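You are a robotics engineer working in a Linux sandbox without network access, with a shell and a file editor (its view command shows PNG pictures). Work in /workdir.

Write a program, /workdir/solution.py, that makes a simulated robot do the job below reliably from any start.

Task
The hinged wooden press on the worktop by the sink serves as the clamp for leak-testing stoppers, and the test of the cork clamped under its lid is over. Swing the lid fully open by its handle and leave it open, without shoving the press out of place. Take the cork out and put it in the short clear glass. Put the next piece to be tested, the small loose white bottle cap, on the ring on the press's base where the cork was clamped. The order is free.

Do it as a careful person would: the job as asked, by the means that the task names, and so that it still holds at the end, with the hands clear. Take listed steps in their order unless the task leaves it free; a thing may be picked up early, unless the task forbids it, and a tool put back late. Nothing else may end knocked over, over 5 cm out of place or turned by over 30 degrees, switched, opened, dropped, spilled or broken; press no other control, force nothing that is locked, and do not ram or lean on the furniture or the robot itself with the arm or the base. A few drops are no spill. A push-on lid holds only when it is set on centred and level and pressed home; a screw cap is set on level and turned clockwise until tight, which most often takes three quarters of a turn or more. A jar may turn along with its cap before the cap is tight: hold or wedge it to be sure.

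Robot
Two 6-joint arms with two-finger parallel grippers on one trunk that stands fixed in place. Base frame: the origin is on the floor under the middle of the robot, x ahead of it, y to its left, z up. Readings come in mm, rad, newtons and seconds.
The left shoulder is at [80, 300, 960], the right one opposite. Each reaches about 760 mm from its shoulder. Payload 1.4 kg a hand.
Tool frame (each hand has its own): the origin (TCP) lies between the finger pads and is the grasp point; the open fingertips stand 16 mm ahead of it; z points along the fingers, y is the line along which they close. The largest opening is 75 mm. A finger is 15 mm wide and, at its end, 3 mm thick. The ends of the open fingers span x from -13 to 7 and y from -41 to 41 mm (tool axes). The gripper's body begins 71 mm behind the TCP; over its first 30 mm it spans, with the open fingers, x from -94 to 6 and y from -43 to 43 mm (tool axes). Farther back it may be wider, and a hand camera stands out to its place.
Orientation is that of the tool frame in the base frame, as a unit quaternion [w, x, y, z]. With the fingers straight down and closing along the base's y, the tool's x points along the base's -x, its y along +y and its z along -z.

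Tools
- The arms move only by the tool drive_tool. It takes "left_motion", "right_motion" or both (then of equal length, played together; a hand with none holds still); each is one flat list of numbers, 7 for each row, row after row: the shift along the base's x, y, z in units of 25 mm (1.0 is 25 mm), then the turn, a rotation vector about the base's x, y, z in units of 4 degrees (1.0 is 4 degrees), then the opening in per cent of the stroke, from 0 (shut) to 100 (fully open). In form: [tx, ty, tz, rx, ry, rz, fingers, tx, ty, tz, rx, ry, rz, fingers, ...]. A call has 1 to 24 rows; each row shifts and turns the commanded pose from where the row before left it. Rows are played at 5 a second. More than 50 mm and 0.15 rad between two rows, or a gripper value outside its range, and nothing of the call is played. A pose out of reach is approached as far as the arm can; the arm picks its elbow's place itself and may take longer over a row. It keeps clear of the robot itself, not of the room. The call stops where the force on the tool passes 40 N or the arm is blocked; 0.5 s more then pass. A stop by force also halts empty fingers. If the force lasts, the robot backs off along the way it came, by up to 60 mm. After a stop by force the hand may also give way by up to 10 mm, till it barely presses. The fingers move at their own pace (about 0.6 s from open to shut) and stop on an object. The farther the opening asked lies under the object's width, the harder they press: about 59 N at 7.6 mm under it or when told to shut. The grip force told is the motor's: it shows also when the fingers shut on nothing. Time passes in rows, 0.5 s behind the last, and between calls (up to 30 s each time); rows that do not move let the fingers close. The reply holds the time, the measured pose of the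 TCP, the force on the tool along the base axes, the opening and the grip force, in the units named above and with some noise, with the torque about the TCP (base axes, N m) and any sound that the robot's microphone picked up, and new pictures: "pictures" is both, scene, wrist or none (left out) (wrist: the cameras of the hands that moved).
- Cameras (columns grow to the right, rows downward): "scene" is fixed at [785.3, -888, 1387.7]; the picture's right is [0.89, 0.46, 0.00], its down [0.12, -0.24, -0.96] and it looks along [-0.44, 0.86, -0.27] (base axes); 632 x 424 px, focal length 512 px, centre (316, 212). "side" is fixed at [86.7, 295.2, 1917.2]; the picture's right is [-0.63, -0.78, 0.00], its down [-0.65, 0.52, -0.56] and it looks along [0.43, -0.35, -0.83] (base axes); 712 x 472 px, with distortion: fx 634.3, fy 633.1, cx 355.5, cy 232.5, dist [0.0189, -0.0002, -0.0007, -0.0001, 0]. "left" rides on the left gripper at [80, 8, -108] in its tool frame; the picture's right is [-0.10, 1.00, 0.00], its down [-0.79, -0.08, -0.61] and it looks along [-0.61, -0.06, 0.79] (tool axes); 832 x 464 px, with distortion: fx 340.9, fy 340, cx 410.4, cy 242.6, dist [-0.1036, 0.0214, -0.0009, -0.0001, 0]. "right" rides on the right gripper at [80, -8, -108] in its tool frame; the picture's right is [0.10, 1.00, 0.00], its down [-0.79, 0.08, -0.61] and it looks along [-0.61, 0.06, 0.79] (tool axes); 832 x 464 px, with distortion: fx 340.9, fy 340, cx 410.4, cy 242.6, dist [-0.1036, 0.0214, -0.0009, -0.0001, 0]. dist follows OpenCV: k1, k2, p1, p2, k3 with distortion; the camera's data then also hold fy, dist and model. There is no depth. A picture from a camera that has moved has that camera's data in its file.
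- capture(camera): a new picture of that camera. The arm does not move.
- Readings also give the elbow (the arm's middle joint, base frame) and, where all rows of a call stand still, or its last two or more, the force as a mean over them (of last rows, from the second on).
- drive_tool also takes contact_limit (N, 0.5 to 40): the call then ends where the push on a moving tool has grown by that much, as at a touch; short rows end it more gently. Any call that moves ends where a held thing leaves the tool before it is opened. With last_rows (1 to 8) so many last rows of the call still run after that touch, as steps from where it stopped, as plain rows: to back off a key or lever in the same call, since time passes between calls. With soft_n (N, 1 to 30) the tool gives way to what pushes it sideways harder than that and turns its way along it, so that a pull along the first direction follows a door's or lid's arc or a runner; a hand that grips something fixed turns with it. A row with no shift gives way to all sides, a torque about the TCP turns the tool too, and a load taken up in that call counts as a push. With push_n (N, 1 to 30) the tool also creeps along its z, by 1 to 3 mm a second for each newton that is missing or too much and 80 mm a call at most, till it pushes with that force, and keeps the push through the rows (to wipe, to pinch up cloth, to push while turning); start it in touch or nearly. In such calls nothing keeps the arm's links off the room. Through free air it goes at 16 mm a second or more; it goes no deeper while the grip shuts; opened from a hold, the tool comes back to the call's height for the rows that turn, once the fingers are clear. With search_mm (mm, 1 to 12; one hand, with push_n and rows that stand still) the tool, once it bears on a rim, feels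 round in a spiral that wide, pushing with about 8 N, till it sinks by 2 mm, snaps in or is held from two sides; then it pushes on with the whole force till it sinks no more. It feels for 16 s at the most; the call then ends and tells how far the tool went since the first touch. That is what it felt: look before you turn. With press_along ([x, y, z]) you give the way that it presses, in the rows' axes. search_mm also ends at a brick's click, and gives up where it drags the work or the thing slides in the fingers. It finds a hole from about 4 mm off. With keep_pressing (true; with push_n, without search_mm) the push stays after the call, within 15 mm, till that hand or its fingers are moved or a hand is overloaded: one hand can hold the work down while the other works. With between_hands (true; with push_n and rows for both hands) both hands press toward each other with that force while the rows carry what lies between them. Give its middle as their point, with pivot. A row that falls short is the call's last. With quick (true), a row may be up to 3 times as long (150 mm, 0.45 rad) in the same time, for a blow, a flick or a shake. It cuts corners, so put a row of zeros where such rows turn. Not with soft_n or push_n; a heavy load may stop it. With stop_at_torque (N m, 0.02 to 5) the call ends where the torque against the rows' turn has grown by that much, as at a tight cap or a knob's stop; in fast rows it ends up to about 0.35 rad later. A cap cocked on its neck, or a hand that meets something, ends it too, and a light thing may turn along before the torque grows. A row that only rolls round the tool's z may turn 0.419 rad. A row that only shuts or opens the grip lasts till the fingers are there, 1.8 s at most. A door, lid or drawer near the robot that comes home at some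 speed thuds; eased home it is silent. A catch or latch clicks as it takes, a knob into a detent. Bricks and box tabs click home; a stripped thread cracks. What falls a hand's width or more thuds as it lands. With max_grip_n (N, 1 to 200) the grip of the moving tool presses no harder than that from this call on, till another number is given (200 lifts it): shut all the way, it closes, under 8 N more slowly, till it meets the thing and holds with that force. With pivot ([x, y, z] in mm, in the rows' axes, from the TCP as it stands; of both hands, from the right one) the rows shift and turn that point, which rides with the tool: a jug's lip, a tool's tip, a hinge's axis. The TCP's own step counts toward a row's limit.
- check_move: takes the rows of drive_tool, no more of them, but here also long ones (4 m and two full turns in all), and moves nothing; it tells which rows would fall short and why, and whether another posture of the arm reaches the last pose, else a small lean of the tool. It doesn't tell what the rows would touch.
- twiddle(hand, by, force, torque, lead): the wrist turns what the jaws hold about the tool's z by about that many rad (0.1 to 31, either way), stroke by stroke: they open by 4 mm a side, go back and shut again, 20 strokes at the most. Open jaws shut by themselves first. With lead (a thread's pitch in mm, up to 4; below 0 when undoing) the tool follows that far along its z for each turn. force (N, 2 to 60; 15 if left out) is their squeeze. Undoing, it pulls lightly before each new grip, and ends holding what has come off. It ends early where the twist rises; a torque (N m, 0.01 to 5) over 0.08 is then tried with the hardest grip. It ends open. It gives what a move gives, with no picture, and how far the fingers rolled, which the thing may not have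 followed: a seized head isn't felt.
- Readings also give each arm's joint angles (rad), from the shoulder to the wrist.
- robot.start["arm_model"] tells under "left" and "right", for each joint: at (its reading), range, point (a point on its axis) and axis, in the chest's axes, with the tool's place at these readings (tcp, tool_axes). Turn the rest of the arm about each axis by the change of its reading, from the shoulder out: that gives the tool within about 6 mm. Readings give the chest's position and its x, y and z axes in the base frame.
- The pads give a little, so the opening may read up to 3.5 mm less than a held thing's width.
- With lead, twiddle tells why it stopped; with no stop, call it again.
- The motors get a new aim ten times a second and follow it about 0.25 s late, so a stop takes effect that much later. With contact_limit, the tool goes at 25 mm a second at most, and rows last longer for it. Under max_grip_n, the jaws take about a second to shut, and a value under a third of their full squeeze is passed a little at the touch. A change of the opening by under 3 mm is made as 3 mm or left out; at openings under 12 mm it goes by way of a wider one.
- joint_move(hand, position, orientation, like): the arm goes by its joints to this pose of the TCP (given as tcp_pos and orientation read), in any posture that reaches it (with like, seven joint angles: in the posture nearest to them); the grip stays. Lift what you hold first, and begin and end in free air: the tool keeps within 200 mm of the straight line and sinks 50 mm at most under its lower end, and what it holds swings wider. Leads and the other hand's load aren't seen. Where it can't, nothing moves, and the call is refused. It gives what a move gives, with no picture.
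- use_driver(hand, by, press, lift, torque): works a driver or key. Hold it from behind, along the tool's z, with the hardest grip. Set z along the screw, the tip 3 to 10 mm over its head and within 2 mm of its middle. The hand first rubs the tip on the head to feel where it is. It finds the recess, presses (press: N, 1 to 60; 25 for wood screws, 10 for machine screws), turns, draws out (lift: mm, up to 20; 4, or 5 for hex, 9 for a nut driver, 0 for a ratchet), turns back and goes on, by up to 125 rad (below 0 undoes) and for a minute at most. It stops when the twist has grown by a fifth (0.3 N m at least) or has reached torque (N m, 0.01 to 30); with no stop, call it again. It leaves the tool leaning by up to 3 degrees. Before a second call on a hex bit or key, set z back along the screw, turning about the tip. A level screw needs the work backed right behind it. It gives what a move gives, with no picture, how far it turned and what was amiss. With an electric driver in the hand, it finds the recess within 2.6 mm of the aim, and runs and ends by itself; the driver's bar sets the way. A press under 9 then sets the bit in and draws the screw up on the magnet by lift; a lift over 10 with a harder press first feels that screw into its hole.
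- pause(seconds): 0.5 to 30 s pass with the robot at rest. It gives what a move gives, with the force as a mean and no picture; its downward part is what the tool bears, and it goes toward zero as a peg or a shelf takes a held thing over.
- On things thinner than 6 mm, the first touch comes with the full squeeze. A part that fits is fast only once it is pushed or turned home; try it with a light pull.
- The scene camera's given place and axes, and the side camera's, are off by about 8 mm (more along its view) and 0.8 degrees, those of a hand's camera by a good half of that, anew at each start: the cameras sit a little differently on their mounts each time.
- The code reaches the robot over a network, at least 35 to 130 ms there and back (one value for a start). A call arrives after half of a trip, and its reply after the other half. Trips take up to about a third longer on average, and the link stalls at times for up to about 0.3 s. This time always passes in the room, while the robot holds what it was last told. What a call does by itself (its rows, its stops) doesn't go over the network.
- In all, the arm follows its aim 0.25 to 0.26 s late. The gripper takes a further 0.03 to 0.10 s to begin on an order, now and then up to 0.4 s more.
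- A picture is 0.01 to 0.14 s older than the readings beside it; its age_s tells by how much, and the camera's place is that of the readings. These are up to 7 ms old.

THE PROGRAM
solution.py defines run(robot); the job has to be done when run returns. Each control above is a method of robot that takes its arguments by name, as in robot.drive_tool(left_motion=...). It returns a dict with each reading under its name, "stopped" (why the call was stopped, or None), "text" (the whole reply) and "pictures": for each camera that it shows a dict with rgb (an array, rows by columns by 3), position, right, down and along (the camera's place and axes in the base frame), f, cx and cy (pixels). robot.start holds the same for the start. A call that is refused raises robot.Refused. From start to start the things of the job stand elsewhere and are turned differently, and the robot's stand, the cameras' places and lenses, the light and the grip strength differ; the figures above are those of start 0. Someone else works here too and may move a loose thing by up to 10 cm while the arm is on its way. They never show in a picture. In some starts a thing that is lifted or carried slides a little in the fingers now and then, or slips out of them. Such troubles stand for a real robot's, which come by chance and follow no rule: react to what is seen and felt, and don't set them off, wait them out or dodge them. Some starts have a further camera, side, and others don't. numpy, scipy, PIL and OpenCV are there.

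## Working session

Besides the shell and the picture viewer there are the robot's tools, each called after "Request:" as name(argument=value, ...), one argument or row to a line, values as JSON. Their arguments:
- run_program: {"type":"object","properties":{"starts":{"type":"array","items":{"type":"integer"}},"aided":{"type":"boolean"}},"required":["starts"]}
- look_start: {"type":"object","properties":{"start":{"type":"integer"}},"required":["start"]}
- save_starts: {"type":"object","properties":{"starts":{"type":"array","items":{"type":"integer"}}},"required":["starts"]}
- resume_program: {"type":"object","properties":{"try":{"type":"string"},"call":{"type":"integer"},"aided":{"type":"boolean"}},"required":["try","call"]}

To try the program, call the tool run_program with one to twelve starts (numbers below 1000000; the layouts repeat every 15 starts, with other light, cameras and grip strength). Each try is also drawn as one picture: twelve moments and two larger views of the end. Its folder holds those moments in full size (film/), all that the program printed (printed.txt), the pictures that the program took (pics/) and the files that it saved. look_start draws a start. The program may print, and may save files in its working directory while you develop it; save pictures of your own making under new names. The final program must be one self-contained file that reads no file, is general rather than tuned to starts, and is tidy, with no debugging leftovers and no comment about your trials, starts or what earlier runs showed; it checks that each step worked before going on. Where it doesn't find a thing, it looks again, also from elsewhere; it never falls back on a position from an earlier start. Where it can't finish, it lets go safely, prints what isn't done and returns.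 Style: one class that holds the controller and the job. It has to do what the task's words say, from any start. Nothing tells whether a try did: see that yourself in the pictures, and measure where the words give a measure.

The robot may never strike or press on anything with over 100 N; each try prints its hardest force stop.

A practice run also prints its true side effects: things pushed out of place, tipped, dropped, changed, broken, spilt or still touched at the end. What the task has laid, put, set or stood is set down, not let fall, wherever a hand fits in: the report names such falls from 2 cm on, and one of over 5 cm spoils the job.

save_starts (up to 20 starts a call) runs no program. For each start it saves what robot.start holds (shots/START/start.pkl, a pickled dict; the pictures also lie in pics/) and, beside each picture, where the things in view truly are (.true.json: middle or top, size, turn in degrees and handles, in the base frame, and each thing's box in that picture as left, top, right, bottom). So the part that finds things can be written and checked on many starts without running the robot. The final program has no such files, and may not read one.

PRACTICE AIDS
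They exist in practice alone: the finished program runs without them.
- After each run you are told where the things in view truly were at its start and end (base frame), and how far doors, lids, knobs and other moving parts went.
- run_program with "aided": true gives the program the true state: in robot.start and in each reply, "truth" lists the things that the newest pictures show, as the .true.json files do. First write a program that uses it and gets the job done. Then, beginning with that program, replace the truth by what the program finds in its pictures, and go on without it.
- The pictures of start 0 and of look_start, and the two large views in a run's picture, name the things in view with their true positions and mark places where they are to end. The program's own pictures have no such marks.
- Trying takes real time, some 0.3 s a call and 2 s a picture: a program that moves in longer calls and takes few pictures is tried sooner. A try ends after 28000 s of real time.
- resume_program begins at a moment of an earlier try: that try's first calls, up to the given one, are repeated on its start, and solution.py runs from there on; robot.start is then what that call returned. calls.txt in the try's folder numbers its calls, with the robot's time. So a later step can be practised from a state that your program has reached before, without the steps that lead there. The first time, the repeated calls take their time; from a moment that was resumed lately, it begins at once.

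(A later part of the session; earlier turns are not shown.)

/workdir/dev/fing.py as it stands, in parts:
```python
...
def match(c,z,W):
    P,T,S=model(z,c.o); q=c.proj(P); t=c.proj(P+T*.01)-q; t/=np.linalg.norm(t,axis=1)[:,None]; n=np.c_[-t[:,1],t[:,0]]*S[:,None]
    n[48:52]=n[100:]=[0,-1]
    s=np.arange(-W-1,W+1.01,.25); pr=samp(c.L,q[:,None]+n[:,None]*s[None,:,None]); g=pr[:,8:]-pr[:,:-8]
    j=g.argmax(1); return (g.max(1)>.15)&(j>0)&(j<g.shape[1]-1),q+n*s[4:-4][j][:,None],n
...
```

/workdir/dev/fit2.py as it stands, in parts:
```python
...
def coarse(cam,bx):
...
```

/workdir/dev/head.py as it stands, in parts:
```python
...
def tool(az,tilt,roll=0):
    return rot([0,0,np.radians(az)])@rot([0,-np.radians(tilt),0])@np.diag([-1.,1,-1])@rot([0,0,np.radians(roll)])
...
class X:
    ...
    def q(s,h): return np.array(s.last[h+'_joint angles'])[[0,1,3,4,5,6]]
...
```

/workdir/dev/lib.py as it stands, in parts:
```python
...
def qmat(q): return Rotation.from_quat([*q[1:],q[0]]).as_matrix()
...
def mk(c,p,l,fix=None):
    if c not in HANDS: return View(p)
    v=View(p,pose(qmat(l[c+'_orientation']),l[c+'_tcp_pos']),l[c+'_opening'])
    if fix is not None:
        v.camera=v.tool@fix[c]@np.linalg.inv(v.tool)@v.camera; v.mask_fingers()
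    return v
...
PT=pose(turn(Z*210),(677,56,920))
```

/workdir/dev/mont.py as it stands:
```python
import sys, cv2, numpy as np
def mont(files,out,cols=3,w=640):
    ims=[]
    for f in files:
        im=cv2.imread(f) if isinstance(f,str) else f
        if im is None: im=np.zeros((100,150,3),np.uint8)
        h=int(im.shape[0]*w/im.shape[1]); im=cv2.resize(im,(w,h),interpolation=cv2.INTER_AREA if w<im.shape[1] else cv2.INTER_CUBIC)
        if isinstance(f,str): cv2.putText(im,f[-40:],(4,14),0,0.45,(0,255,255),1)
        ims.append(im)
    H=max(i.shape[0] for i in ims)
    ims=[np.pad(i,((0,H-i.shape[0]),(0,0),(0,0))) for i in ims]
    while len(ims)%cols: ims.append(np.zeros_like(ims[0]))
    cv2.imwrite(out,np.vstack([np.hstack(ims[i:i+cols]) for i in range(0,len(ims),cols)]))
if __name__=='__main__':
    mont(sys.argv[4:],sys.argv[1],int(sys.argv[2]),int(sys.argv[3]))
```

View /workdir/dev/m1.png

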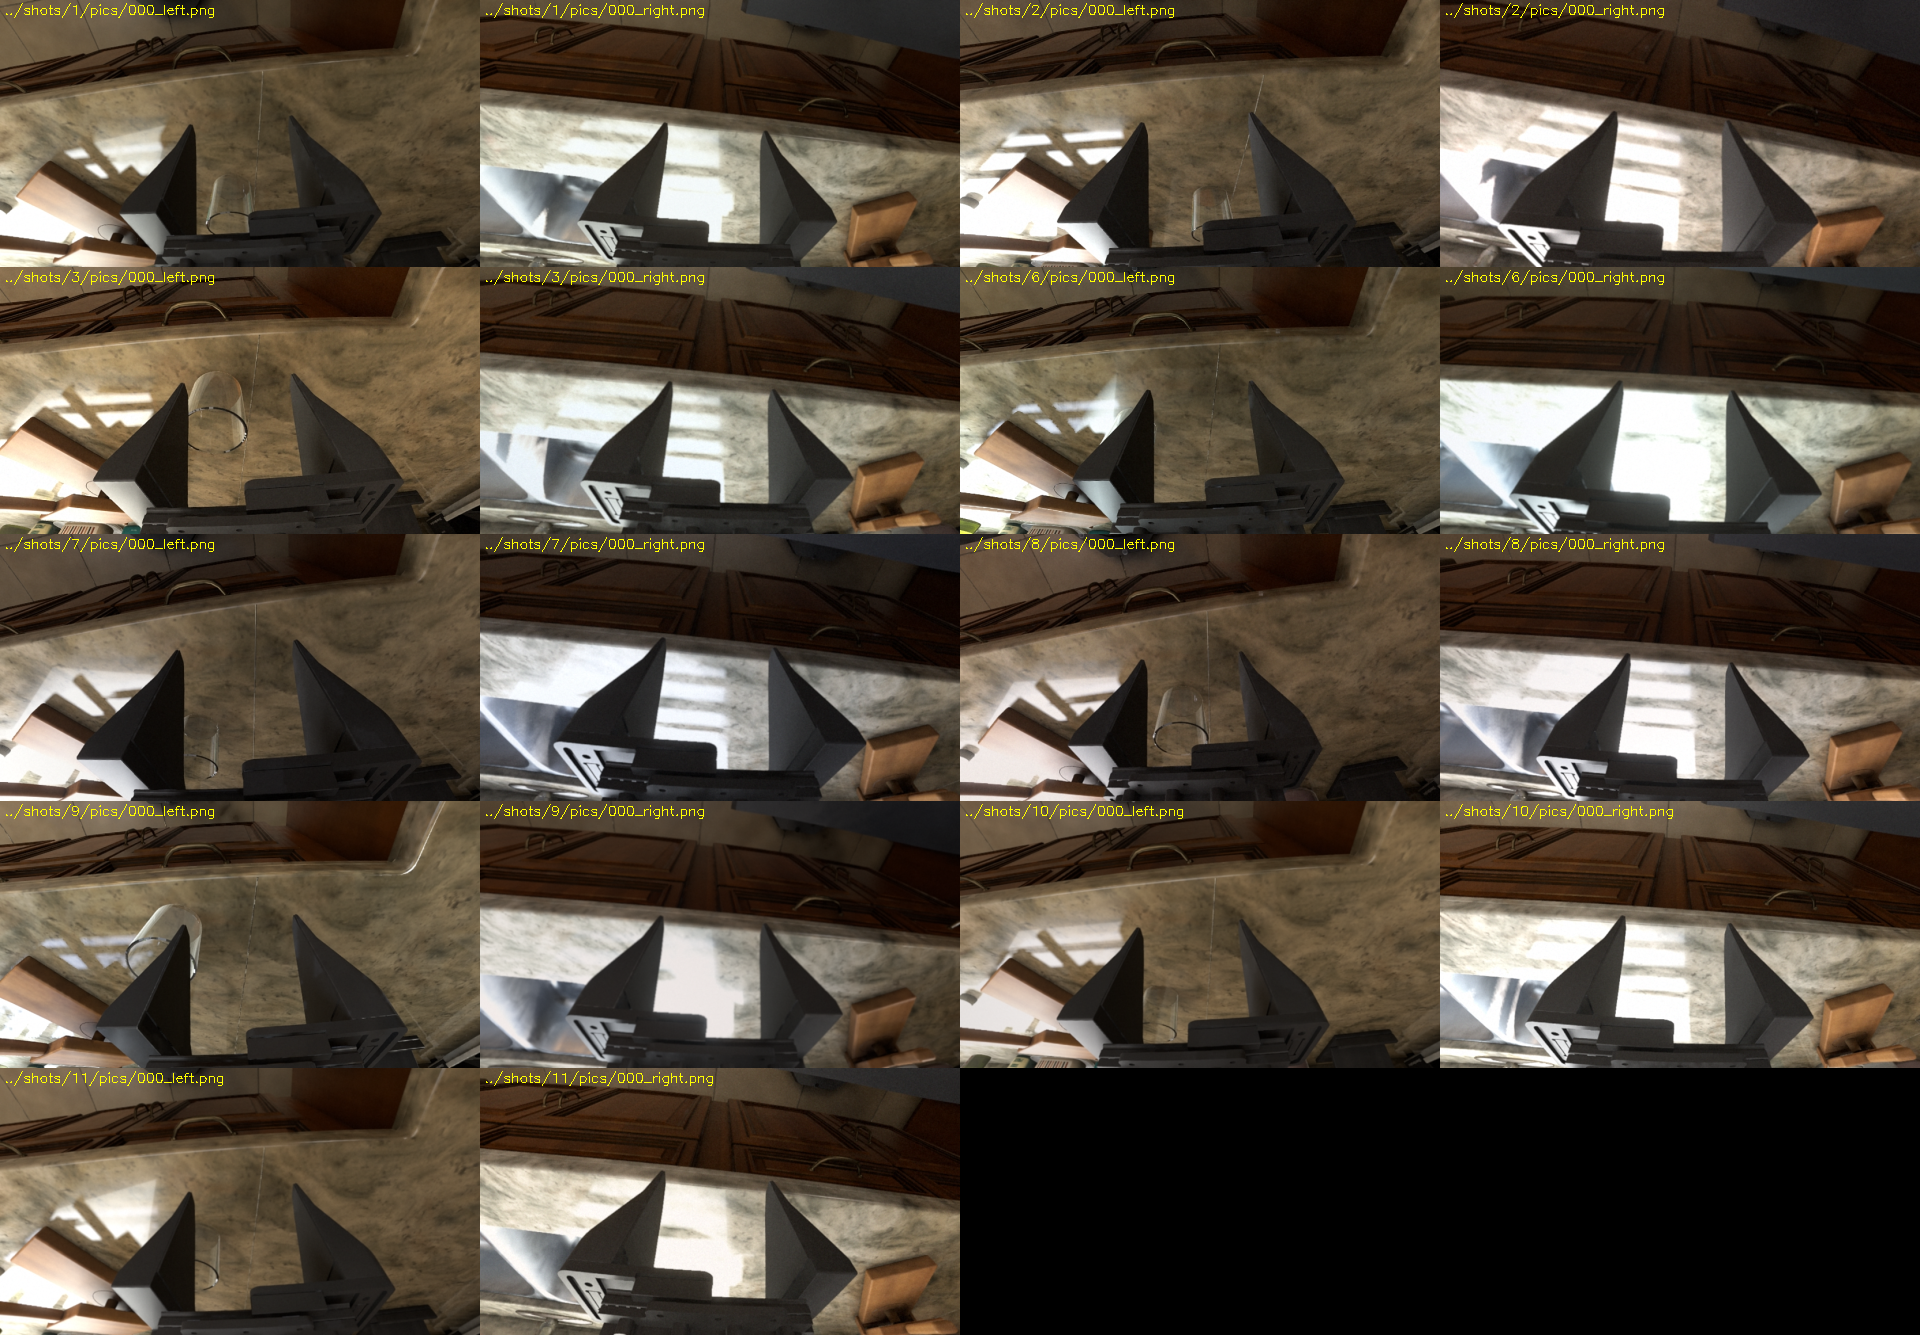

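```bash
cd /workdir; cat > src/a_geometry.py <<'E'
"""Swing the press open, move its cork into the glass and set the white cap on the ring.

Things are found by laying their outlines over the pictures. Lengths are in mm, angles in
degrees, and poses are 4 x 4 matrices in the robot's base frame.
"""
import copy
import itertools
from collections import namedtuple
from functools import partial

import cv2
import numpy as np
from scipy.spatial.transform import Rotation

X, Y, Z = np.eye(3)
HANDS = ("left", "right")
WORKTOP = 920.0
WORK_AREA = np.array([(325, -620), (800, 620)])

# The press's frame lies on the worktop under the middle of the hinge, x towards the handle.
# The lid's frame lies in the hinge. A box is (low corner, high corner, radius of its edges).
BOARD = ((24, -59, 0), (282, 59, 28), 2)
BRACKET = (((-16, -60, 0), (26.5, 60, 35), 2), ((-16, 61, 0), (27, 69, 56), 3),
           ((-16, -69, 0), (27, -61, 56), 3))
LID = ((3, -59.5, 1), (171, 59.5, 21.5), 2)
HANDLE = ((167, -13, 4.5), (290, 13, 21.5), 3)
HINGE = np.array([0.0, 0.0, 36.0])
RING, RING_RADIUS = np.array([92.0, 0.0, 28.0]), 42.0
LID_ON_CORK, LID_OPEN = 14.5, 112.0

# Round things have their frame in the middle, z along the axis.
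Round = namedtuple("Round", "name foot_radius top_radius height")
CORK = Round("cork", 12.0, 10.0, 30.0)
CAP = Round("cap", 16.0, 16.0, 16.0)
GLASS = Round("glass", 31.0, 34.5, 75.0)
GLASS_FLOOR = 9.0

# The two edges of a finger that its camera sees: tool x, y outward from the pad, tool z.
FINGER_FRONT = np.array([(5.5, 0, 16), (5.5, 2.9, 15.8), (5.2, 4.7, 5), (4.8, 7.5, -8),
                         (5.5, 11.8, -22), (5.2, 18.5, -36), (6.5, 22.1, -50)])
FINGER_BACK = np.array([(-8.9, 0.6, 15), (-17, 0.5, 5), (-27.9, 1, -8), (-41.7, 2, -22),
                        (-52.9, 2.5, -36)])
STROKE = 75.0

# What an outline looks like: any step, wood against something else, a thin line, a dark inside.
STEP, WOOD, LINE, DARK = range(4)
Outline = namedtuple("Outline", "points tangents outward kinds")


def unit(v):
    return v / np.maximum(np.linalg.norm(v, axis=-1, keepdims=True), 1e-9)


def turn(degrees):
    """The matrix of a rotation vector, or a stack of them."""
    flat = Rotation.from_rotvec(np.reshape(degrees, (-1, 3)), degrees=True)
    return flat.as_matrix().reshape(np.shape(degrees) + (3,))


def about(axis, degrees):
    return turn(np.multiply.outer(degrees, axis))


def turn_between(start, end):
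    """The rotation vector that takes one set of axes to another."""
    return Rotation.from_matrix(end @ np.swapaxes(start, -1, -2)).as_rotvec(degrees=True)


def squared(axes):
    """The true rotation nearest to rounded axes."""
    return Rotation.from_matrix(axes).as_matrix()


def bearing(vector):
    return np.degrees(np.arctan2(vector[..., 1], vector[..., 0]))


def pose(axes=np.eye(3), place=(0, 0, 0)):
    matrix = np.zeros(np.broadcast_shapes(np.shape(axes)[:-2], np.shape(place)[:-1]) + (4, 4))
    matrix[..., :3, :3], matrix[..., :3, 3], matrix[..., 3, 3] = axes, place, 1
    return matrix


def shifted(frame, by):
    return pose(frame[..., :3, :3], frame[..., :3, 3] + by)


def to_world(frame, points):
    """Points of a frame in the base frame; a stack of frames gives a stack of point sets."""
    place = frame[:3, 3] if frame.ndim == 2 else frame[..., None, :3, 3]
    return points @ np.swapaxes(frame[..., :3, :3], -1, -2) + place


def to_frame(frame, points):
    return to_world(np.linalg.inv(frame), points)


def grid(*axes):
    return np.stack(np.meshgrid(*axes, indexing="ij"), -1).reshape(-1, len(axes)).astype(float)


def leaning(heading, lean):
    """Tool axes with the fingers leaning from straight down towards a heading."""
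    return about(Z, heading) @ about(-Y, lean) @ np.diag([-1.0, 1.0, -1.0])


def lid_frame(angle):
    return pose(about(-Y, angle), HINGE)


def press_boxes(angle):
    """The press's parts, each as (its frame in the press's, box)."""
    return ([(pose(), box) for box in (BOARD, *BRACKET)]
            + [(lid_frame(angle), box) for box in (LID, HANDLE)])


def box_distance(frame, box, points):
    low, high = np.array(box[0]), np.array(box[1])
    beyond = np.abs(to_frame(frame, points) - (low + high) / 2) - (high - low) / 2
    return np.linalg.norm(np.maximum(beyond, 0), axis=-1) + np.minimum(beyond.max(-1), 0)


def glass_distance(frame, points):
    """How far points are from the glass's wall, inside or outside."""
    x, y, z = np.moveaxis(points - frame[:3, 3], -1, 0)
    radius = np.interp(z / GLASS.height, (-0.5, 0.5), (GLASS.foot_radius, GLASS.top_radius))
    return np.hypot(np.hypot(x, y) - radius, np.maximum(z - GLASS.height / 2, 0)) - 1.3


def half_height(thing, frame):
    """How far a round thing reaches below its middle."""
    upright = min(abs(frame[2, 2]), 1)
    return upright * thing.height / 2 + np.sqrt(1 - upright ** 2) * thing.foot_radius


def ray_span(frame, box, eye, points):
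    """Where the rays from the eye enter a box, with 1 at the points; infinite for a miss."""
    eye = to_frame(frame, eye)
    rays = to_frame(frame, points) - eye + 1e-9
    low, high = (np.array(box[0]) + 0.5 - eye) / rays, (np.array(box[1]) - 0.5 - eye) / rays
    enter, leave = np.minimum(low, high).max(-1), np.maximum(low, high).min(-1)
    return np.where(leave > np.maximum(enter, 0), enter, np.inf)


def join(outlines):
    return Outline(*(np.concatenate(field) for field in zip(*outlines)))


def select(outline, which):
    return Outline(*(field[which] for field in outline))


def thinned(outline, count):
    return select(outline, slice(None, None, 1 + len(outline.kinds) // count))


def segment(start, end, outward, kind, spacing):
    count = max(2, round(np.linalg.norm(end - start) / spacing))
    shares = (np.arange(count)[:, None] + 0.5) / count
    return Outline(start + (end - start) * shares, np.tile(unit(end - start), (count, 1)),
                   np.tile(outward, (count, 1)), np.full(count, kind))


def circle(centre, radius, kind, count):
    angles = np.arange(count) * 2 * np.pi / count
    outward = np.c_[np.cos(angles), np.sin(angles), np.zeros(count)]
    return Outline(centre + radius * outward, np.cross(Z, outward), outward, np.full(count, kind))


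def box_outline(frame, box, eye):
    """The edges of a rounded box that face the eye."""
    radius, axes = box[2], frame[:3, :3].T
    core = np.array([np.add(box[0], radius), np.subtract(box[1], radius)], float)
    pieces = []
    for along, first, second in itertools.product(range(3), (0, 1), (0, 1)):
        a, b = (along + 1) % 3, (along + 2) % 3
        ends = core.copy()
        ends[:, a], ends[:, b] = core[first, a], core[second, b]
        ends = to_world(frame, ends)
        faces = np.array([axes[a] * (2 * first - 1), axes[b] * (2 * second - 1)])
        seen = np.sum(faces @ (eye - ends[0]) > radius)
        if not seen:
            continue
        outward = unit(faces.sum(0))
        if seen == 1:
            grazing = unit(np.cross(axes[along], eye - ends[0]))
            outward = grazing * np.sign(grazing @ outward)
        pieces.append(segment(*(ends + radius * outward), outward, WOOD if seen == 1 else STEP, 7))
    return join(pieces or [select(circle(Z, 1, STEP, 1), [])])


def press_outline(angle, eye):
    boxes = press_boxes(angle)
    parts = [box_outline(frame, box, eye) for frame, box in boxes]
    parts.append(circle(RING, RING_RADIUS, LINE, 40))
    owner = np.concatenate([np.full(len(part.kinds), i) for i, part in enumerate(parts)])
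    outline = join(parts)
    spans = np.array([np.where(owner == i, np.inf, ray_span(frame, box, eye, outline.points))
                      for i, (frame, box) in enumerate(boxes)]).min(0)
    outline.kinds[(outline.kinds == WOOD) & np.isfinite(spans)] = STEP
    return select(outline, spans > 1)


def round_outline(thing, eye):
    """What the eye sees of a round thing; of the clear glass that is its rim."""
    top = Z * thing.height / 2
    if thing is GLASS:
        return circle(top, thing.top_radius, LINE, 48)
    pieces = []
    for centre, radius in ((top, thing.top_radius), (-top, thing.foot_radius)):
        rim = circle(centre, radius, STEP, 32)
        wall_seen = np.sum(rim.outward * (eye - rim.points), 1) > 0
        pieces.append(select(rim, wall_seen | ((eye - centre) @ centre > 0)))
    spread = np.degrees(np.arccos(thing.foot_radius / max(np.hypot(*eye[:2]), thing.foot_radius)))
    for side in (-1, 1):
        outward = about(Z, bearing(eye) + side * spread) @ X
        pieces.append(segment(outward * thing.foot_radius - top, outward * thing.top_radius + top,
                              outward, STEP, 2.5))
    return join(pieces)


def finger_outline(opening):
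    pieces = []
    for side in (-1, 1):
        for edge, outward in ((FINGER_FRONT, (0, side, 0.5)), (FINGER_BACK, (0, -side, 0))):
            line = (edge + Y * opening / 2) * (1, side, 1)
            pieces += [segment(a, b, np.array(outward, float), DARK, 1 if a[2] == 16 else 3)
                       for a, b in zip(line, line[1:])]
    return join(pieces)


E
cat > src/c_arm.py <<'E'
class Arm:
    """One arm's kinematics, for many poses at a time. Joint angles are in degrees."""

    def __init__(self, start, hand):
        model = start["arm_model"][hand]
        chest = pose(np.transpose(start["chest axes"]), start["chest position"])
        live = np.ptp(model["range"], axis=1) > 0
        self.rest = np.degrees(model["at"])[live]
        self.low, self.high = np.degrees(model["range"])[live].T
        self.points = to_world(chest, np.array(model["point"])[live])
        self.axes = unit(np.array(model["axis"])[live] @ chest[:3, :3].T)
        self.tool = chest @ pose(squared(np.transpose(model["tool_axes"])), model["tcp"])
        upper, fore = unit(np.diff(self.points[1:4], axis=0))
        self.low[2] = self.rest[2] - np.degrees(np.arccos(upper @ fore)) + 10  # a bent elbow

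    def heading(self, place):
        return bearing(place - self.points[0])

    def forward(self, joints):
        """The tool's poses, and the places and axes of the joints."""
        swing, shift = np.tile(np.eye(3), (len(joints), 1, 1)), 0
        points, axes = [], []
        for point, axis, angles in zip(self.points, self.axes, (joints - self.rest).T):
            points.append(swing @ point + shift)
            axes.append(swing @ axis)
            swing = swing @ about(axis, angles)
            shift = points[-1] - swing @ point
        return pose(swing, shift) @ self.tool, np.stack(points, 1), np.stack(axes, 1)

    def solve(self, goals):
        """Joint angles for poses, and how far they keep from their limits (-1 if out of reach)."""
        joints = np.tile(self.rest, (len(goals), 1))
        swing = self.heading(goals[:, :3, 3]) - self.heading(self.tool[:3, 3])
        joints[:, 0] += self.axes[0, 2] * swing
        joints[:, 1:] = (35, 85, 5, 90, 0)
        active = np.arange(len(goals))
        for _ in range(25):
            tools, points, axes = self.forward(joints[active])
            miss = np.c_[goals[active, :3, 3] - tools[:, :3, 3],
                         3 * turn_between(tools[:, :3, :3], goals[active, :3, :3])]
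            slopes = np.dstack([np.radians(np.cross(axes, tools[:, None, :3, 3] - points)), 3 * axes])
            step = np.linalg.solve(slopes @ slopes.transpose(0, 2, 1) + 0.02 * np.eye(6),
                                   slopes @ miss[..., None])[..., 0]
            step /= np.maximum(np.abs(step).max(1, keepdims=True) / 25, 1)
            joints[active] = np.clip(joints[active] + step, self.low, self.high)
            active = active[np.linalg.norm(miss, axis=1) > 0.3]
            if not len(active):
                break
        slack = np.minimum(joints - self.low, self.high - joints).min(1)
        slack[active] = -1
        return joints, slack

    def bulk(self, joints, opening):
        """Points on the fingers, and the middles and radii of balls that make up the rest."""
        tools, points, _ = self.forward(joints)
        edges = np.vstack([np.linspace(a, b, 4) for edge in (FINGER_FRONT[1:], FINGER_BACK)
                           for a, b in zip(edge, edge[1:])]) + Y * opening / 2
        body = np.vstack([grid((-86, -44, -2), (-38, 0, 38), [-80]), (45, 0, -112), (80, 0, -108)])
        balls = np.hstack([to_world(tools, body), points[:, 3:], points[:, 2:4].mean(1)[:, None]])
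        radii = np.r_[np.full(9, 10), 14, 17, np.full(4, 38)]
        return to_world(tools, np.vstack([edges, edges * (1, -1, 1)])), balls, radii


E
cd dev; cat > t5.py <<'E'
from lib import *
st=pickle.load(open('../shots/0/start.pkl','rb'))
for h in HANDS:
    a=Arm(st,h); print(a.low,a.high,a.rest)
    for p in([597,10,965],[597,60,965],[520,-250,940],[520,-200,940],[561,257,1040],[561,257,970],[364,222,1040],[364,222,970],[320,280,1105],[320,-280,1105]):
        p=np.array(p,float); T=np.arange(0,80,2.); t=time.time()
        j,s=a.solve(pose(leaning(a.heading(p)+0*T,T),p))
        print(h,p,T[s>=0][:1],T[s>5][:1],T[s>10][:1],T[s>=0][-1:],round(time.time()-t,3))
    rng=np.random.default_rng(0); q=rng.uniform(a.low,a.high,(40000,6)); P=a.forward(q)[0]
    k=(P[:,0,3]>300)&(P[:,2,3]>930)&(P[:,2,3]<1250)&(P[:,2,2]<.6)&(P[:,0,2]>-.3)&(abs(q[:,0])<80)&(abs(q[:,4]-90)<70); t=time.time()
    j,s=a.solve(P[k]); print(k.sum(),(s>=0).mean(),time.time()-t)
E
python3 t5.py
```

```text
[-148.   -88.    23.7  -88.     2.  -118. ] [173. 118. 175.  88. 178. 118.] [ 0.3  4.8 87.4 87.7 89.8 -0.2]
left [597.  10. 965.] [42.] [42.] [44.] [78.] 0.008
left [597.  60. 965.] [36.] [38.] [38.] [78.] 0.007
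left [ 520. -250.  940.] [66.] [66.] [68.] [78.] 0.008
left [ 520. -200.  940.] [56.] [56.] [56.] [78.] 0.007
left [ 561.  257. 1040.] [30.] [30.] [30.] [78.] 0.007
left [561. 257. 970.] [20.] [20.] [20.] [78.] 0.006
left [ 364.  222. 1040.] [6.] [10.] [14.] [78.] 0.006
left [364. 222. 970.] [0.] [0.] [0.] [78.] 0.002
left [ 320.  280. 1105.] [18.] [24.] [28.] [78.] 0.006
left [ 320. -280. 1105.] [64.] [64.] [66.] [78.] 0.007
1783 0.9994391475042064 0.034740447998046875
[-148.   -88.    23.8  -88.     2.  -118. ] [173. 118. 175.  88. 178. 118.] [-36.2   1.4  90.8  88.2  90.  -35.8]
right [597.  10. 965.] [44.] [44.] [46.] [78.] 0.007
right [597.  60. 965.] [50.] [50.] [52.] [78.] 0.007
right [ 520. -250.  940.] [8.] [8.] [10.] [78.] 0.006
right [ 520. -200.  940.] [8.] [10.] [12.] [78.] 0.006
right [ 561.  257. 1040.] [] [] [] [] 0.008
right [561. 257. 970.] [78.] [] [] [78.] 0.008
right [ 364.  222. 1040.] [48.] [50.] [50.] [78.] 0.007
right [364. 222. 970.] [40.] [42.] [42.] [78.] 0.006
right [ 320.  280. 1105.] [64.] [64.] [66.] [78.] 0.007
right [ 320. -280. 1105.] [18.] [24.] [28.] [78.] 0.006
1783 0.9983174425126192 0.03366398811340332
```

```bash
cd /workdir; cat > src/b_view.py <<'E'
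Match = namedtuple("Match", "frame view score seen")


class View:
    """A picture with its camera. A hand's view also knows the tool's pose and opening."""

    def __init__(self, picture):
        axes = np.c_[picture["right"], picture["down"], picture["along"]]
        self.camera = pose(squared(axes), picture["position"])
        self.focal = np.array([picture["f"], picture.get("fy", picture["f"])])
        self.centre = np.array([picture["cx"], picture["cy"]])
        self.lens = np.array(picture.get("dist", np.zeros(5)), float)
        self.tool = None
        self.rgb = np.asarray(picture["rgb"], np.float32)
        self.free = np.zeros(self.rgb.shape[:2], np.float32)
        self.free[3:-3, 3:-3] = 1
        self.fine, self.coarse = self.layers(0.8), self.layers(1.8)

    @property
    def eye(self):
        return self.camera[:3, 3]

    @property
    def pivot(self):
        """The point about which the camera's pose is uncertain."""
        return self.eye if self.tool is None else self.tool[:3, 3]

    def doubt(self, level, height, yaw=0.0):
        """The doubt about a thing's pose, with this camera's own, in the form that fit() takes."""
        aim = 0.6 if self.tool is None else 2.0
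        return np.array([aim, aim, aim, level, level, height, yaw])

    def layers(self, blur):
        """Brightness, redness, yellowness and the brightness round about."""
        red, green, blue = cv2.split(cv2.GaussianBlur(self.rgb, (0, 0), blur) + 12)
        light = 0.35 * red + 0.5 * green + 0.15 * blue
        return cv2.merge([light, np.log(red / green), np.log(green / blue),
                          cv2.GaussianBlur(light, (0, 0), 5)])

    def mask_fingers(self, opening):
        finger = np.vstack([FINGER_FRONT, FINGER_BACK, [(7, 25, -62), (7, 20, -80), (-60, 0, -80)]])
        covers = [(finger + Y * opening / 2) * (1, side, 1) for side in (-1, 1)]
        covers.append(grid((-60, 7), (-45, 45), (-56, -80)))
        for cover in covers:
            hull = cv2.convexHull(self.project(to_world(self.tool, cover)).astype(np.int32))
            cv2.fillConvexPoly(self.free, hull, 0)
            cv2.polylines(self.free, [hull], True, 0, 7)

    def project(self, points):
        local = to_frame(self.camera, points)
        depth = np.maximum(local[..., 2], 1e-3)
        x, y = np.clip(local[..., 0] / depth, -3, 3), np.clip(local[..., 1] / depth, -3, 3)
        k1, k2, p1, p2, k3 = self.lens
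        square = x * x + y * y
        gain = 1 + square * (k1 + square * (k2 + square * k3)) + 2 * p1 * y + 2 * p2 * x
        bent = np.stack([x * gain + p2 * square, y * gain + p1 * square], -1)
        return bent * self.focal + self.centre

    @staticmethod
    def sample(image, pixels):
        """The image's values at an array of pixels of any shape."""
        count = pixels.size // 2
        spots = np.resize(pixels.astype(np.float32), (count // 1024 + 1, 1024, 2))
        values = cv2.remap(image, spots, None, cv2.INTER_LINEAR, borderMode=cv2.BORDER_REPLICATE)
        layers = image.shape[2:]
        return values.reshape(-1, *layers)[:count].reshape(pixels.shape[:-1] + layers)

    def shows(self, points):
        return self.sample(self.free, self.project(points)) > 0.5

    def brownness(self, points):
        """How much redder than the worktop the picture is at these points; 1 is plainly brown."""
        worktop = grid(*np.linspace(*WORK_AREA, 40).T, [WORKTOP])
        redness = self.coarse[..., 1]
        usual = self.sample(redness, self.project(worktop[self.shows(worktop)]))
        usual = np.median(usual if len(usual) > 30 else redness)
        return self.sample(np.clip((redness - usual) / 0.12, 0, 1) * self.free, self.project(points))

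    def trace(self, outline, frame):
        """An outline's pixels and its outward normals in the picture."""
        pixels, along, out = (self.project(to_world(frame, outline.points + 0.1 * way))
                              for way in (0, outline.tangents, outline.outward))
        normals = unit((along - pixels)[..., ::-1] * (1, -1))
        return pixels, normals * np.where(np.sum(normals * (out - pixels), -1) < 0, -1, 1)[..., None]

    def strength(self, layers, pixels, normals, kinds, gap):
        """How strongly the picture shows edges of these kinds; 1 is a plain one."""
        inner, middle, outer = (self.sample(layers, pixels + k * gap * normals) for k in (-1, 0, 1))
        light, red, yellow, _ = np.moveaxis(inner - outer, -1, 0)
        light = light / middle[..., 3]
        step = np.sqrt(light ** 2 + 6 * red ** 2 + 2 * yellow ** 2)
        sides = (np.stack([inner[..., 0], outer[..., 0]]) - middle[..., 0]) / middle[..., 3]
        line = np.maximum(sides.min(0), -sides.max(0))
        by_kind = (step / 0.2, step * np.clip(red / 0.04, 0, 1) / 0.12, line / 0.1, -light / 0.25)
        return np.maximum(np.choose(kinds, by_kind), 0)

    def edges(self, pixels, normals, kinds, spread):
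        """The likeliest edge near each pixel: its offset along the normal and its strength."""
        offsets = np.arange(-2.5 * spread - 1, 2.5 * spread + 1.1, 0.5)
        spots = pixels[:, None] + normals[:, None] * offsets[:, None]
        beside = normals[:, None, ::-1] * (1.5, -1.5)
        gap = np.where(kinds == LINE, 3.5, 1.5)[:, None, None]
        found = np.mean([self.strength(self.fine, spots + k * beside, normals[:, None],
                                       kinds[:, None], gap) for k in (-1, 0, 1)], 0)
        before, here, after = found[:, :-2], found[:, 1:-1], found[:, 2:]
        peaks = np.where((here >= before) & (here > after), here, 0)
        best = np.argmax(np.tanh(peaks / 2) * np.exp(-(offsets[1:-1] / spread) ** 2 / 2), 1)
        rows = np.arange(len(best))
        bend = np.minimum(before + after - 2 * here, -1e-6)[rows, best]
        nudge = np.clip((before - after)[rows, best] / bend, -1, 1) / 4
        return offsets[1:-1][best] + nudge, peaks[rows, best]

    def varied(self, frame, change):
        """This view turned about its pivot, and the frame shifted and turned about the vertical."""
        view, swing = copy.copy(self), turn(change[:3])
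        view.camera = pose(swing, self.pivot - swing @ self.pivot) @ self.camera
        return view, pose(about(Z, change[6]) @ frame[:3, :3], frame[:3, 3] + change[3:6])

    def visible(self, shape, frame):
        """The part of a shape's outline that lies in the open picture, and its share."""
        outline = shape(to_frame(frame, self.eye))
        free = self.shows(to_world(frame, outline.points))
        return select(outline, free), free.mean()

    def fit(self, shape, frame, doubt, change=np.zeros(7), spreads=(6, 4, 2.5, 1.5, 1, 1)):
        """Lay a shape (eye -> outline) on the picture's edges.

        doubt holds the standard deviations of the seven changes that varied() takes.
        """
        doubt = np.maximum(doubt, 1e-3)
        for spread in (*spreads, None):
            view, placed = self.varied(frame, change)
            outline, seen = view.visible(shape, placed)
            if len(outline.kinds) < 12:
                return Match(placed, view, 0.0, seen)
            pixels, normals = view.trace(outline, placed)
            offsets, strength = view.edges(pixels, normals, outline.kinds, spread or 1)
            trust = np.minimum(strength, 1) ** 2
            if spread is None:
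                return Match(placed, view, np.mean(trust * np.exp(-(offsets / 1.5) ** 2)), seen)
            slopes = []
            for nudge in np.eye(7) * 0.01:
                other, moved = self.varied(frame, change + nudge)
                motion = other.project(to_world(moved, outline.points)) - pixels
                slopes.append(np.sum(motion * normals, 1) / 0.01)
            slopes, step = np.array(slopes), np.zeros(7)
            for _ in range(4):
                misfit = (offsets - step @ slopes) / spread
                weighted = slopes * trust / (1 + misfit ** 2) ** 2 / (1.5 * spread) ** 2
                step = np.linalg.solve(weighted @ slopes.T + np.diag(doubt ** -2),
                                       weighted @ offsets - change / doubt ** 2)
            change = change + step

    def settle(self, shape, frame, doubt, tries=4):
        """The best fit from the most promising of many changes within the doubt."""
        outline, seen = self.visible(shape, frame)
        if len(outline.kinds) < 12:
            return Match(frame, self, 0.0, seen)
        outline = thinned(outline, 160)
        _, normals = self.trace(outline, frame)
        draws = np.random.default_rng(0).normal(size=(2500, 7))
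        changes = draws * doubt
        frames = pose(about(Z, changes[:, 6]) @ frame[:3, :3], frame[:3, 3] + changes[:, 3:6])
        points = to_world(frames, outline.points)
        pixels = self.project((points - self.pivot) @ turn(changes[:, :3]) + self.pivot)
        found = np.tanh(self.strength(self.coarse, pixels, normals, outline.kinds, 4) / 2)
        scores = np.mean(found * self.sample(self.free, pixels), 1) - 0.002 * np.sum(draws ** 2, 1)
        return max((self.fit(shape, frame, doubt, changes[i])
                    for i in distinct_best(scores, pixels, 6, tries)), key=lambda match: match.score)

    def scan_round(self, thing, attitude, height, admits):
        """Promising poses of a round thing at a height, among the places that are admitted."""
        rays = grid(np.arange(-1.3, 1.3, 0.01), np.arange(-0.8, 0.8, 0.01), [1])
        rays = rays @ self.camera[:3, :3].T
        rays = rays[rays[:, 2] < -0.1]
        places = self.eye + rays * (height - self.eye[2]) / rays[:, 2:]
        places = places[self.shows(places) & admits(places)]
        frames = pose(about(Z, bearing(self.eye - places)) @ attitude, places)
        outline = thinned(round_outline(thing, np.array([250, 0, self.eye[2] - height]) @ attitude), 40)
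        pixels, normals = self.trace(outline, frames)
        free = self.sample(self.free, pixels)
        found = np.tanh(self.strength(self.coarse, pixels, normals, outline.kinds, 4))
        scores = np.sum(found * free, 1) / np.maximum(free.sum(1), 0.8 * free.shape[1])
        return frames[distinct_best(scores, pixels, 10, 5)]

    def scan_press(self, angle):
        """Promising poses of the press: wood within its shape and none round about."""
        middles = grid(*(np.arange(low, high, 12) for low, high in WORK_AREA.T), [WORKTOP])
        middles = middles[self.brownness(middles[:, None] + grid((-20, 20), (-20, 20), [20])).max(1) > 0.3]
        axes = about(Z, np.arange(0, 360, 8))
        frames = pose(axes, middles[:, None] - axes @ (140, 0, 0)).reshape(-1, 4, 4)
        inside = np.vstack([to_world(frame, grid(*np.linspace(*box[:2], 7)[1::2, :2].T, [box[1][2] - 9]))
                            for frame, box in ((pose(), BOARD), (lid_frame(angle), LID), (lid_frame(angle), HANDLE))])
        around = np.vstack([grid((0, 90, 180, 270), (-85, 85), [15]), grid((-45, 310), (-40, 40), [15])])
        points = to_world(frames, np.vstack([inside, around]))
        brown = self.brownness(points)
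        scores = brown[:, :len(inside)].mean(1) - brown[:, len(inside):].mean(1)
        return frames[distinct_best(scores, points, 30, 6)]


def distinct_best(scores, point_sets, apart, count):
    """The indices of the best scores whose point sets lie apart from each other."""
    left, chosen = np.argsort(-scores)[:3000], []
    while len(left) and len(chosen) < count:
        chosen.append(left[0])
        left = left[np.linalg.norm(point_sets[left] - point_sets[left[0]], axis=-1).mean(1) > apart]
    return chosen


E
cd dev; python3 - <<'E'
s=open('lib.py').read()
s=s.replace("""    v=View(p,pose(qmat(l[c+'_orientation']),l[c+'_tcp_pos']),l[c+'_opening'])
""","""    v=View(p); v.tool=pose(qmat(l[c+'_orientation']),l[c+'_tcp_pos']); v.opening=l[c+'_opening']
""").replace("v.mask_fingers()","v.mask_fingers(v.opening)")
open('lib.py','w').write(s)
E
cat > t6.py <<'E'
from lib import *
for s in range(20):
    st=pickle.load(open(f'../shots/{s}/start.pkl','rb')); T=shifted(PT,Y*50*(s%15==12)); out=[]
    for c in ('scene','side'):
        if c not in st['pictures']: continue
        v=mk(c,st['pictures'][c],st); t=time.time(); F=v.scan_press(14.5); sh=partial(press_outline,14.5)
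        M=[v.settle(sh,f,v.doubt(12,6,6),2) for f in F]
        if not M: out.append(c+' none'); continue
        k=int(np.argmax([m.score for m in M])); m=M[k]
        out.append(f"{c} k{k} {m.score:.2f} {np.round([x.score for x in M],1)} seen {m.seen:.2f} {m.frame[:3,3]-T[:3,3]} yaw {turn_between(T[:3,:3],m.frame[:3,:3])[2]:.1f} t{time.time()-t:.1f}")
    print(s,' | '.join(out))
E
python3 t6.py
```

```text
0 scene k0 0.78 [0.8 0.3 0.3 0.3 0.2 0.8] seen 1.00 [-9.3  6.  -1.4] yaw 0.6 t1.1 | side k5 0.29 [0.1 0.1 0.1 0.2 0.2 0.3] seen 0.48 [-168.6  271.5    0.2] yaw -133.9 t1.1
1 scene k1 0.68 [0.5 0.7 0.3 0.3 0.5 0.3] seen 1.00 [ 27.9 -21.3   0.4] yaw -1.2 t1.0 | side k0 0.79 [0.8 0.3 0.8 0.2 0.2 0.2] seen 1.00 [ 8.6 -5.8  8.6] yaw -0.5 t1.0
2 scene k1 0.35 [0.2 0.3 0.3 0.3 0.3 0.3] seen 1.00 [-112.9   28.3    1.2] yaw 45.3 t1.2 | side k3 0.85 [0.4 0.2 0.3 0.8 0.8 0.3] seen 1.00 [-11.8 -13.9   8.7] yaw -0.2 t1.0
3 scene k3 0.76 [0.6 0.8 0.3 0.8 0.2 0.3] seen 1.00 [-10.7  -8.1   3.6] yaw -0.0 t0.9 | side k2 0.76 [0.3 0.7 0.8 0.3 0.8 0.3] seen 1.00 [-11.3   8.2   0.3] yaw 0.6 t0.9
4 scene k3 0.78 [0.6 0.3 0.8 0.8 0.8 0.4] seen 1.00 [4.2 3.  4.8] yaw -0.2 t1.0 | side k3 0.22 [0.1 0.2 0.1 0.2 0.1 0.2] seen 1.00 [ 22.  -85.9  -1.1] yaw -72.3 t1.2
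5 scene k5 0.79 [0.4 0.2 0.8 0.2 0.2 0.8] seen 1.00 [-11.1  16.4   2.4] yaw 0.1 t0.9 | side k0 0.18 [0.2 0.2 0.1 0.1 0.1 0.2] seen 1.00 [-482.4   88.2   -1.1] yaw 166.6 t1.1
6 scene k1 0.78 [0.8 0.8 0.8 0.8 0.4 0.2] seen 1.00 [-2.5 -3.7 -4.5] yaw 0.2 t0.9 | side k5 0.77 [0.8 0.7 0.4 0.3 0.2 0.8] seen 1.00 [-13.8  -4.7   0. ] yaw 0.2 t1.2
7 scene k1 0.83 [0.3 0.8 0.2 0.3 0.3 0.2] seen 1.00 [-12.8  14.8   2.3] yaw 0.2 t0.9 | side k0 0.23 [0.2 0.2 0.2 0.2 0.1 0.1] seen 0.52 [-102.1  260.4   -1.6] yaw -12.6 t1.1
8 scene k0 0.75 [0.7 0.3 0.2 0.2 0.7 0.2] seen 1.00 [ 3.2 -1.4 -2.8] yaw -0.4 t0.9 | side k1 0.81 [0.3 0.8 0.2 0.3 0.3 0.2] seen 1.00 [ 2.9 -5.   3.4] yaw -0.3 t1.2
9 scene k5 0.73 [0.3 0.4 0.6 0.3 0.3 0.7] seen 1.00 [35.6  0.7 -0. ] yaw -1.1 t1.1 | side k5 0.72 [0.7 0.3 0.7 0.2 0.7 0.7] seen 1.00 [ 1.7 -4.3 -4.8] yaw 0.1 t0.9
10 scene k5 0.14 [0.1 0.1 0.1 0.1 0.1 0.1] seen 0.81 [182.5 214.3  -0. ] yaw -44.7 t1.1 | side k0 0.76 [0.8 0.7 0.8 0.3 0.3 0.2] seen 1.00 [-7.9 16.6  1.2] yaw -0.1 t0.9
11 scene k2 0.81 [0.3 0.8 0.8 0.3 0.8 0.3] seen 1.00 [ -4.4 -19.8  -1.8] yaw -0.9 t1.2 | side k0 0.77 [0.8 0.3 0.2 0.3 0.2 0.2] seen 1.00 [ 0.3 -7.4  4.3] yaw -0.1 t1.0
12 scene k4 0.71 [0.6 0.7 0.3 0.3 0.7 0.5] seen 1.00 [-15.6  -8.1   2.4] yaw -0.2 t1.1 | side k1 0.71 [0.7 0.7 0.3 0.7 0.4 0.4] seen 1.00 [  5.7 -13.6  -5.2] yaw -0.1 t1.0
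13 scene k2 0.72 [0.4 0.3 0.7 0.3 0.3 0.3] seen 1.00 [-17.2  -6.6   1.1] yaw 1.0 t1.3 | side k0 0.81 [0.8 0.2 0.3 0.2 0.1 0.1] seen 1.00 [ 0.7 -8.6  0.7] yaw -0.2 t1.1
14 scene k2 0.78 [0.3 0.6 0.8 0.8 0.3 0.3] seen 1.00 [3.4 0.6 4.1] yaw -0.7 t1.0 | side k5 0.29 [0.2 0.2 0.1 0.2 0.2 0.3] seen 0.70 [-170.4  257.4    0.9] yaw -12.7 t1.2
15 scene k0 0.81 [0.8 0.8 0.8 0.3 0.3 0.5] seen 1.00 [-23.9  23.   -0.6] yaw 0.9 t0.9 | side k2 0.15 [0.1 0.1 0.2 0.1 0.1 0.1] seen 0.81 [ 79.6 417.5   1.4] yaw 17.6 t1.2
16 scene k2 0.75 [0.5 0.6 0.7 0.3 0.3 0.6] seen 1.00 [-11.6  -6.3   0.4] yaw 1.1 t1.0 | side k1 0.22 [0.1 0.2 0.1 0.1 0.2 0.2] seen 1.00 [-211.7 -209.    -2.1] yaw -120.7 t1.2
17 scene k3 0.27 [0.2 0.2 0.1 0.3 0.2 0.2] seen 0.85 [-228.9   35.1   -1.7] yaw -127.2 t1.0 | side k4 0.74 [0.7 0.3 0.7 0.2 0.7 0.2] seen 1.00 [-20.1   2.4   3. ] yaw 0.5 t1.0
18 scene k3 0.69 [0.5 0.3 0.3 0.7 0.5 0.3] seen 1.00 [10.6 -4.1  0.5] yaw -0.7 t1.0 | side k0 0.73 [0.7 0.7 0.3 0.2 0.7 0.4] seen 1.00 [ -1.2 -11.5  -8.8] yaw -0.4 t1.1
19 scene k4 0.76 [0.2 0.7 0.3 0.6 0.8 0.3] seen 1.00 [32.5 -0.1  1.2] yaw -1.9 t1.0 | side k3 0.28 [0.2 0.2 0.1 0.3 0.1 0.1] seen 1.00 [-261.8 -114.5    1.8] yaw -168.4 t1.1
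```

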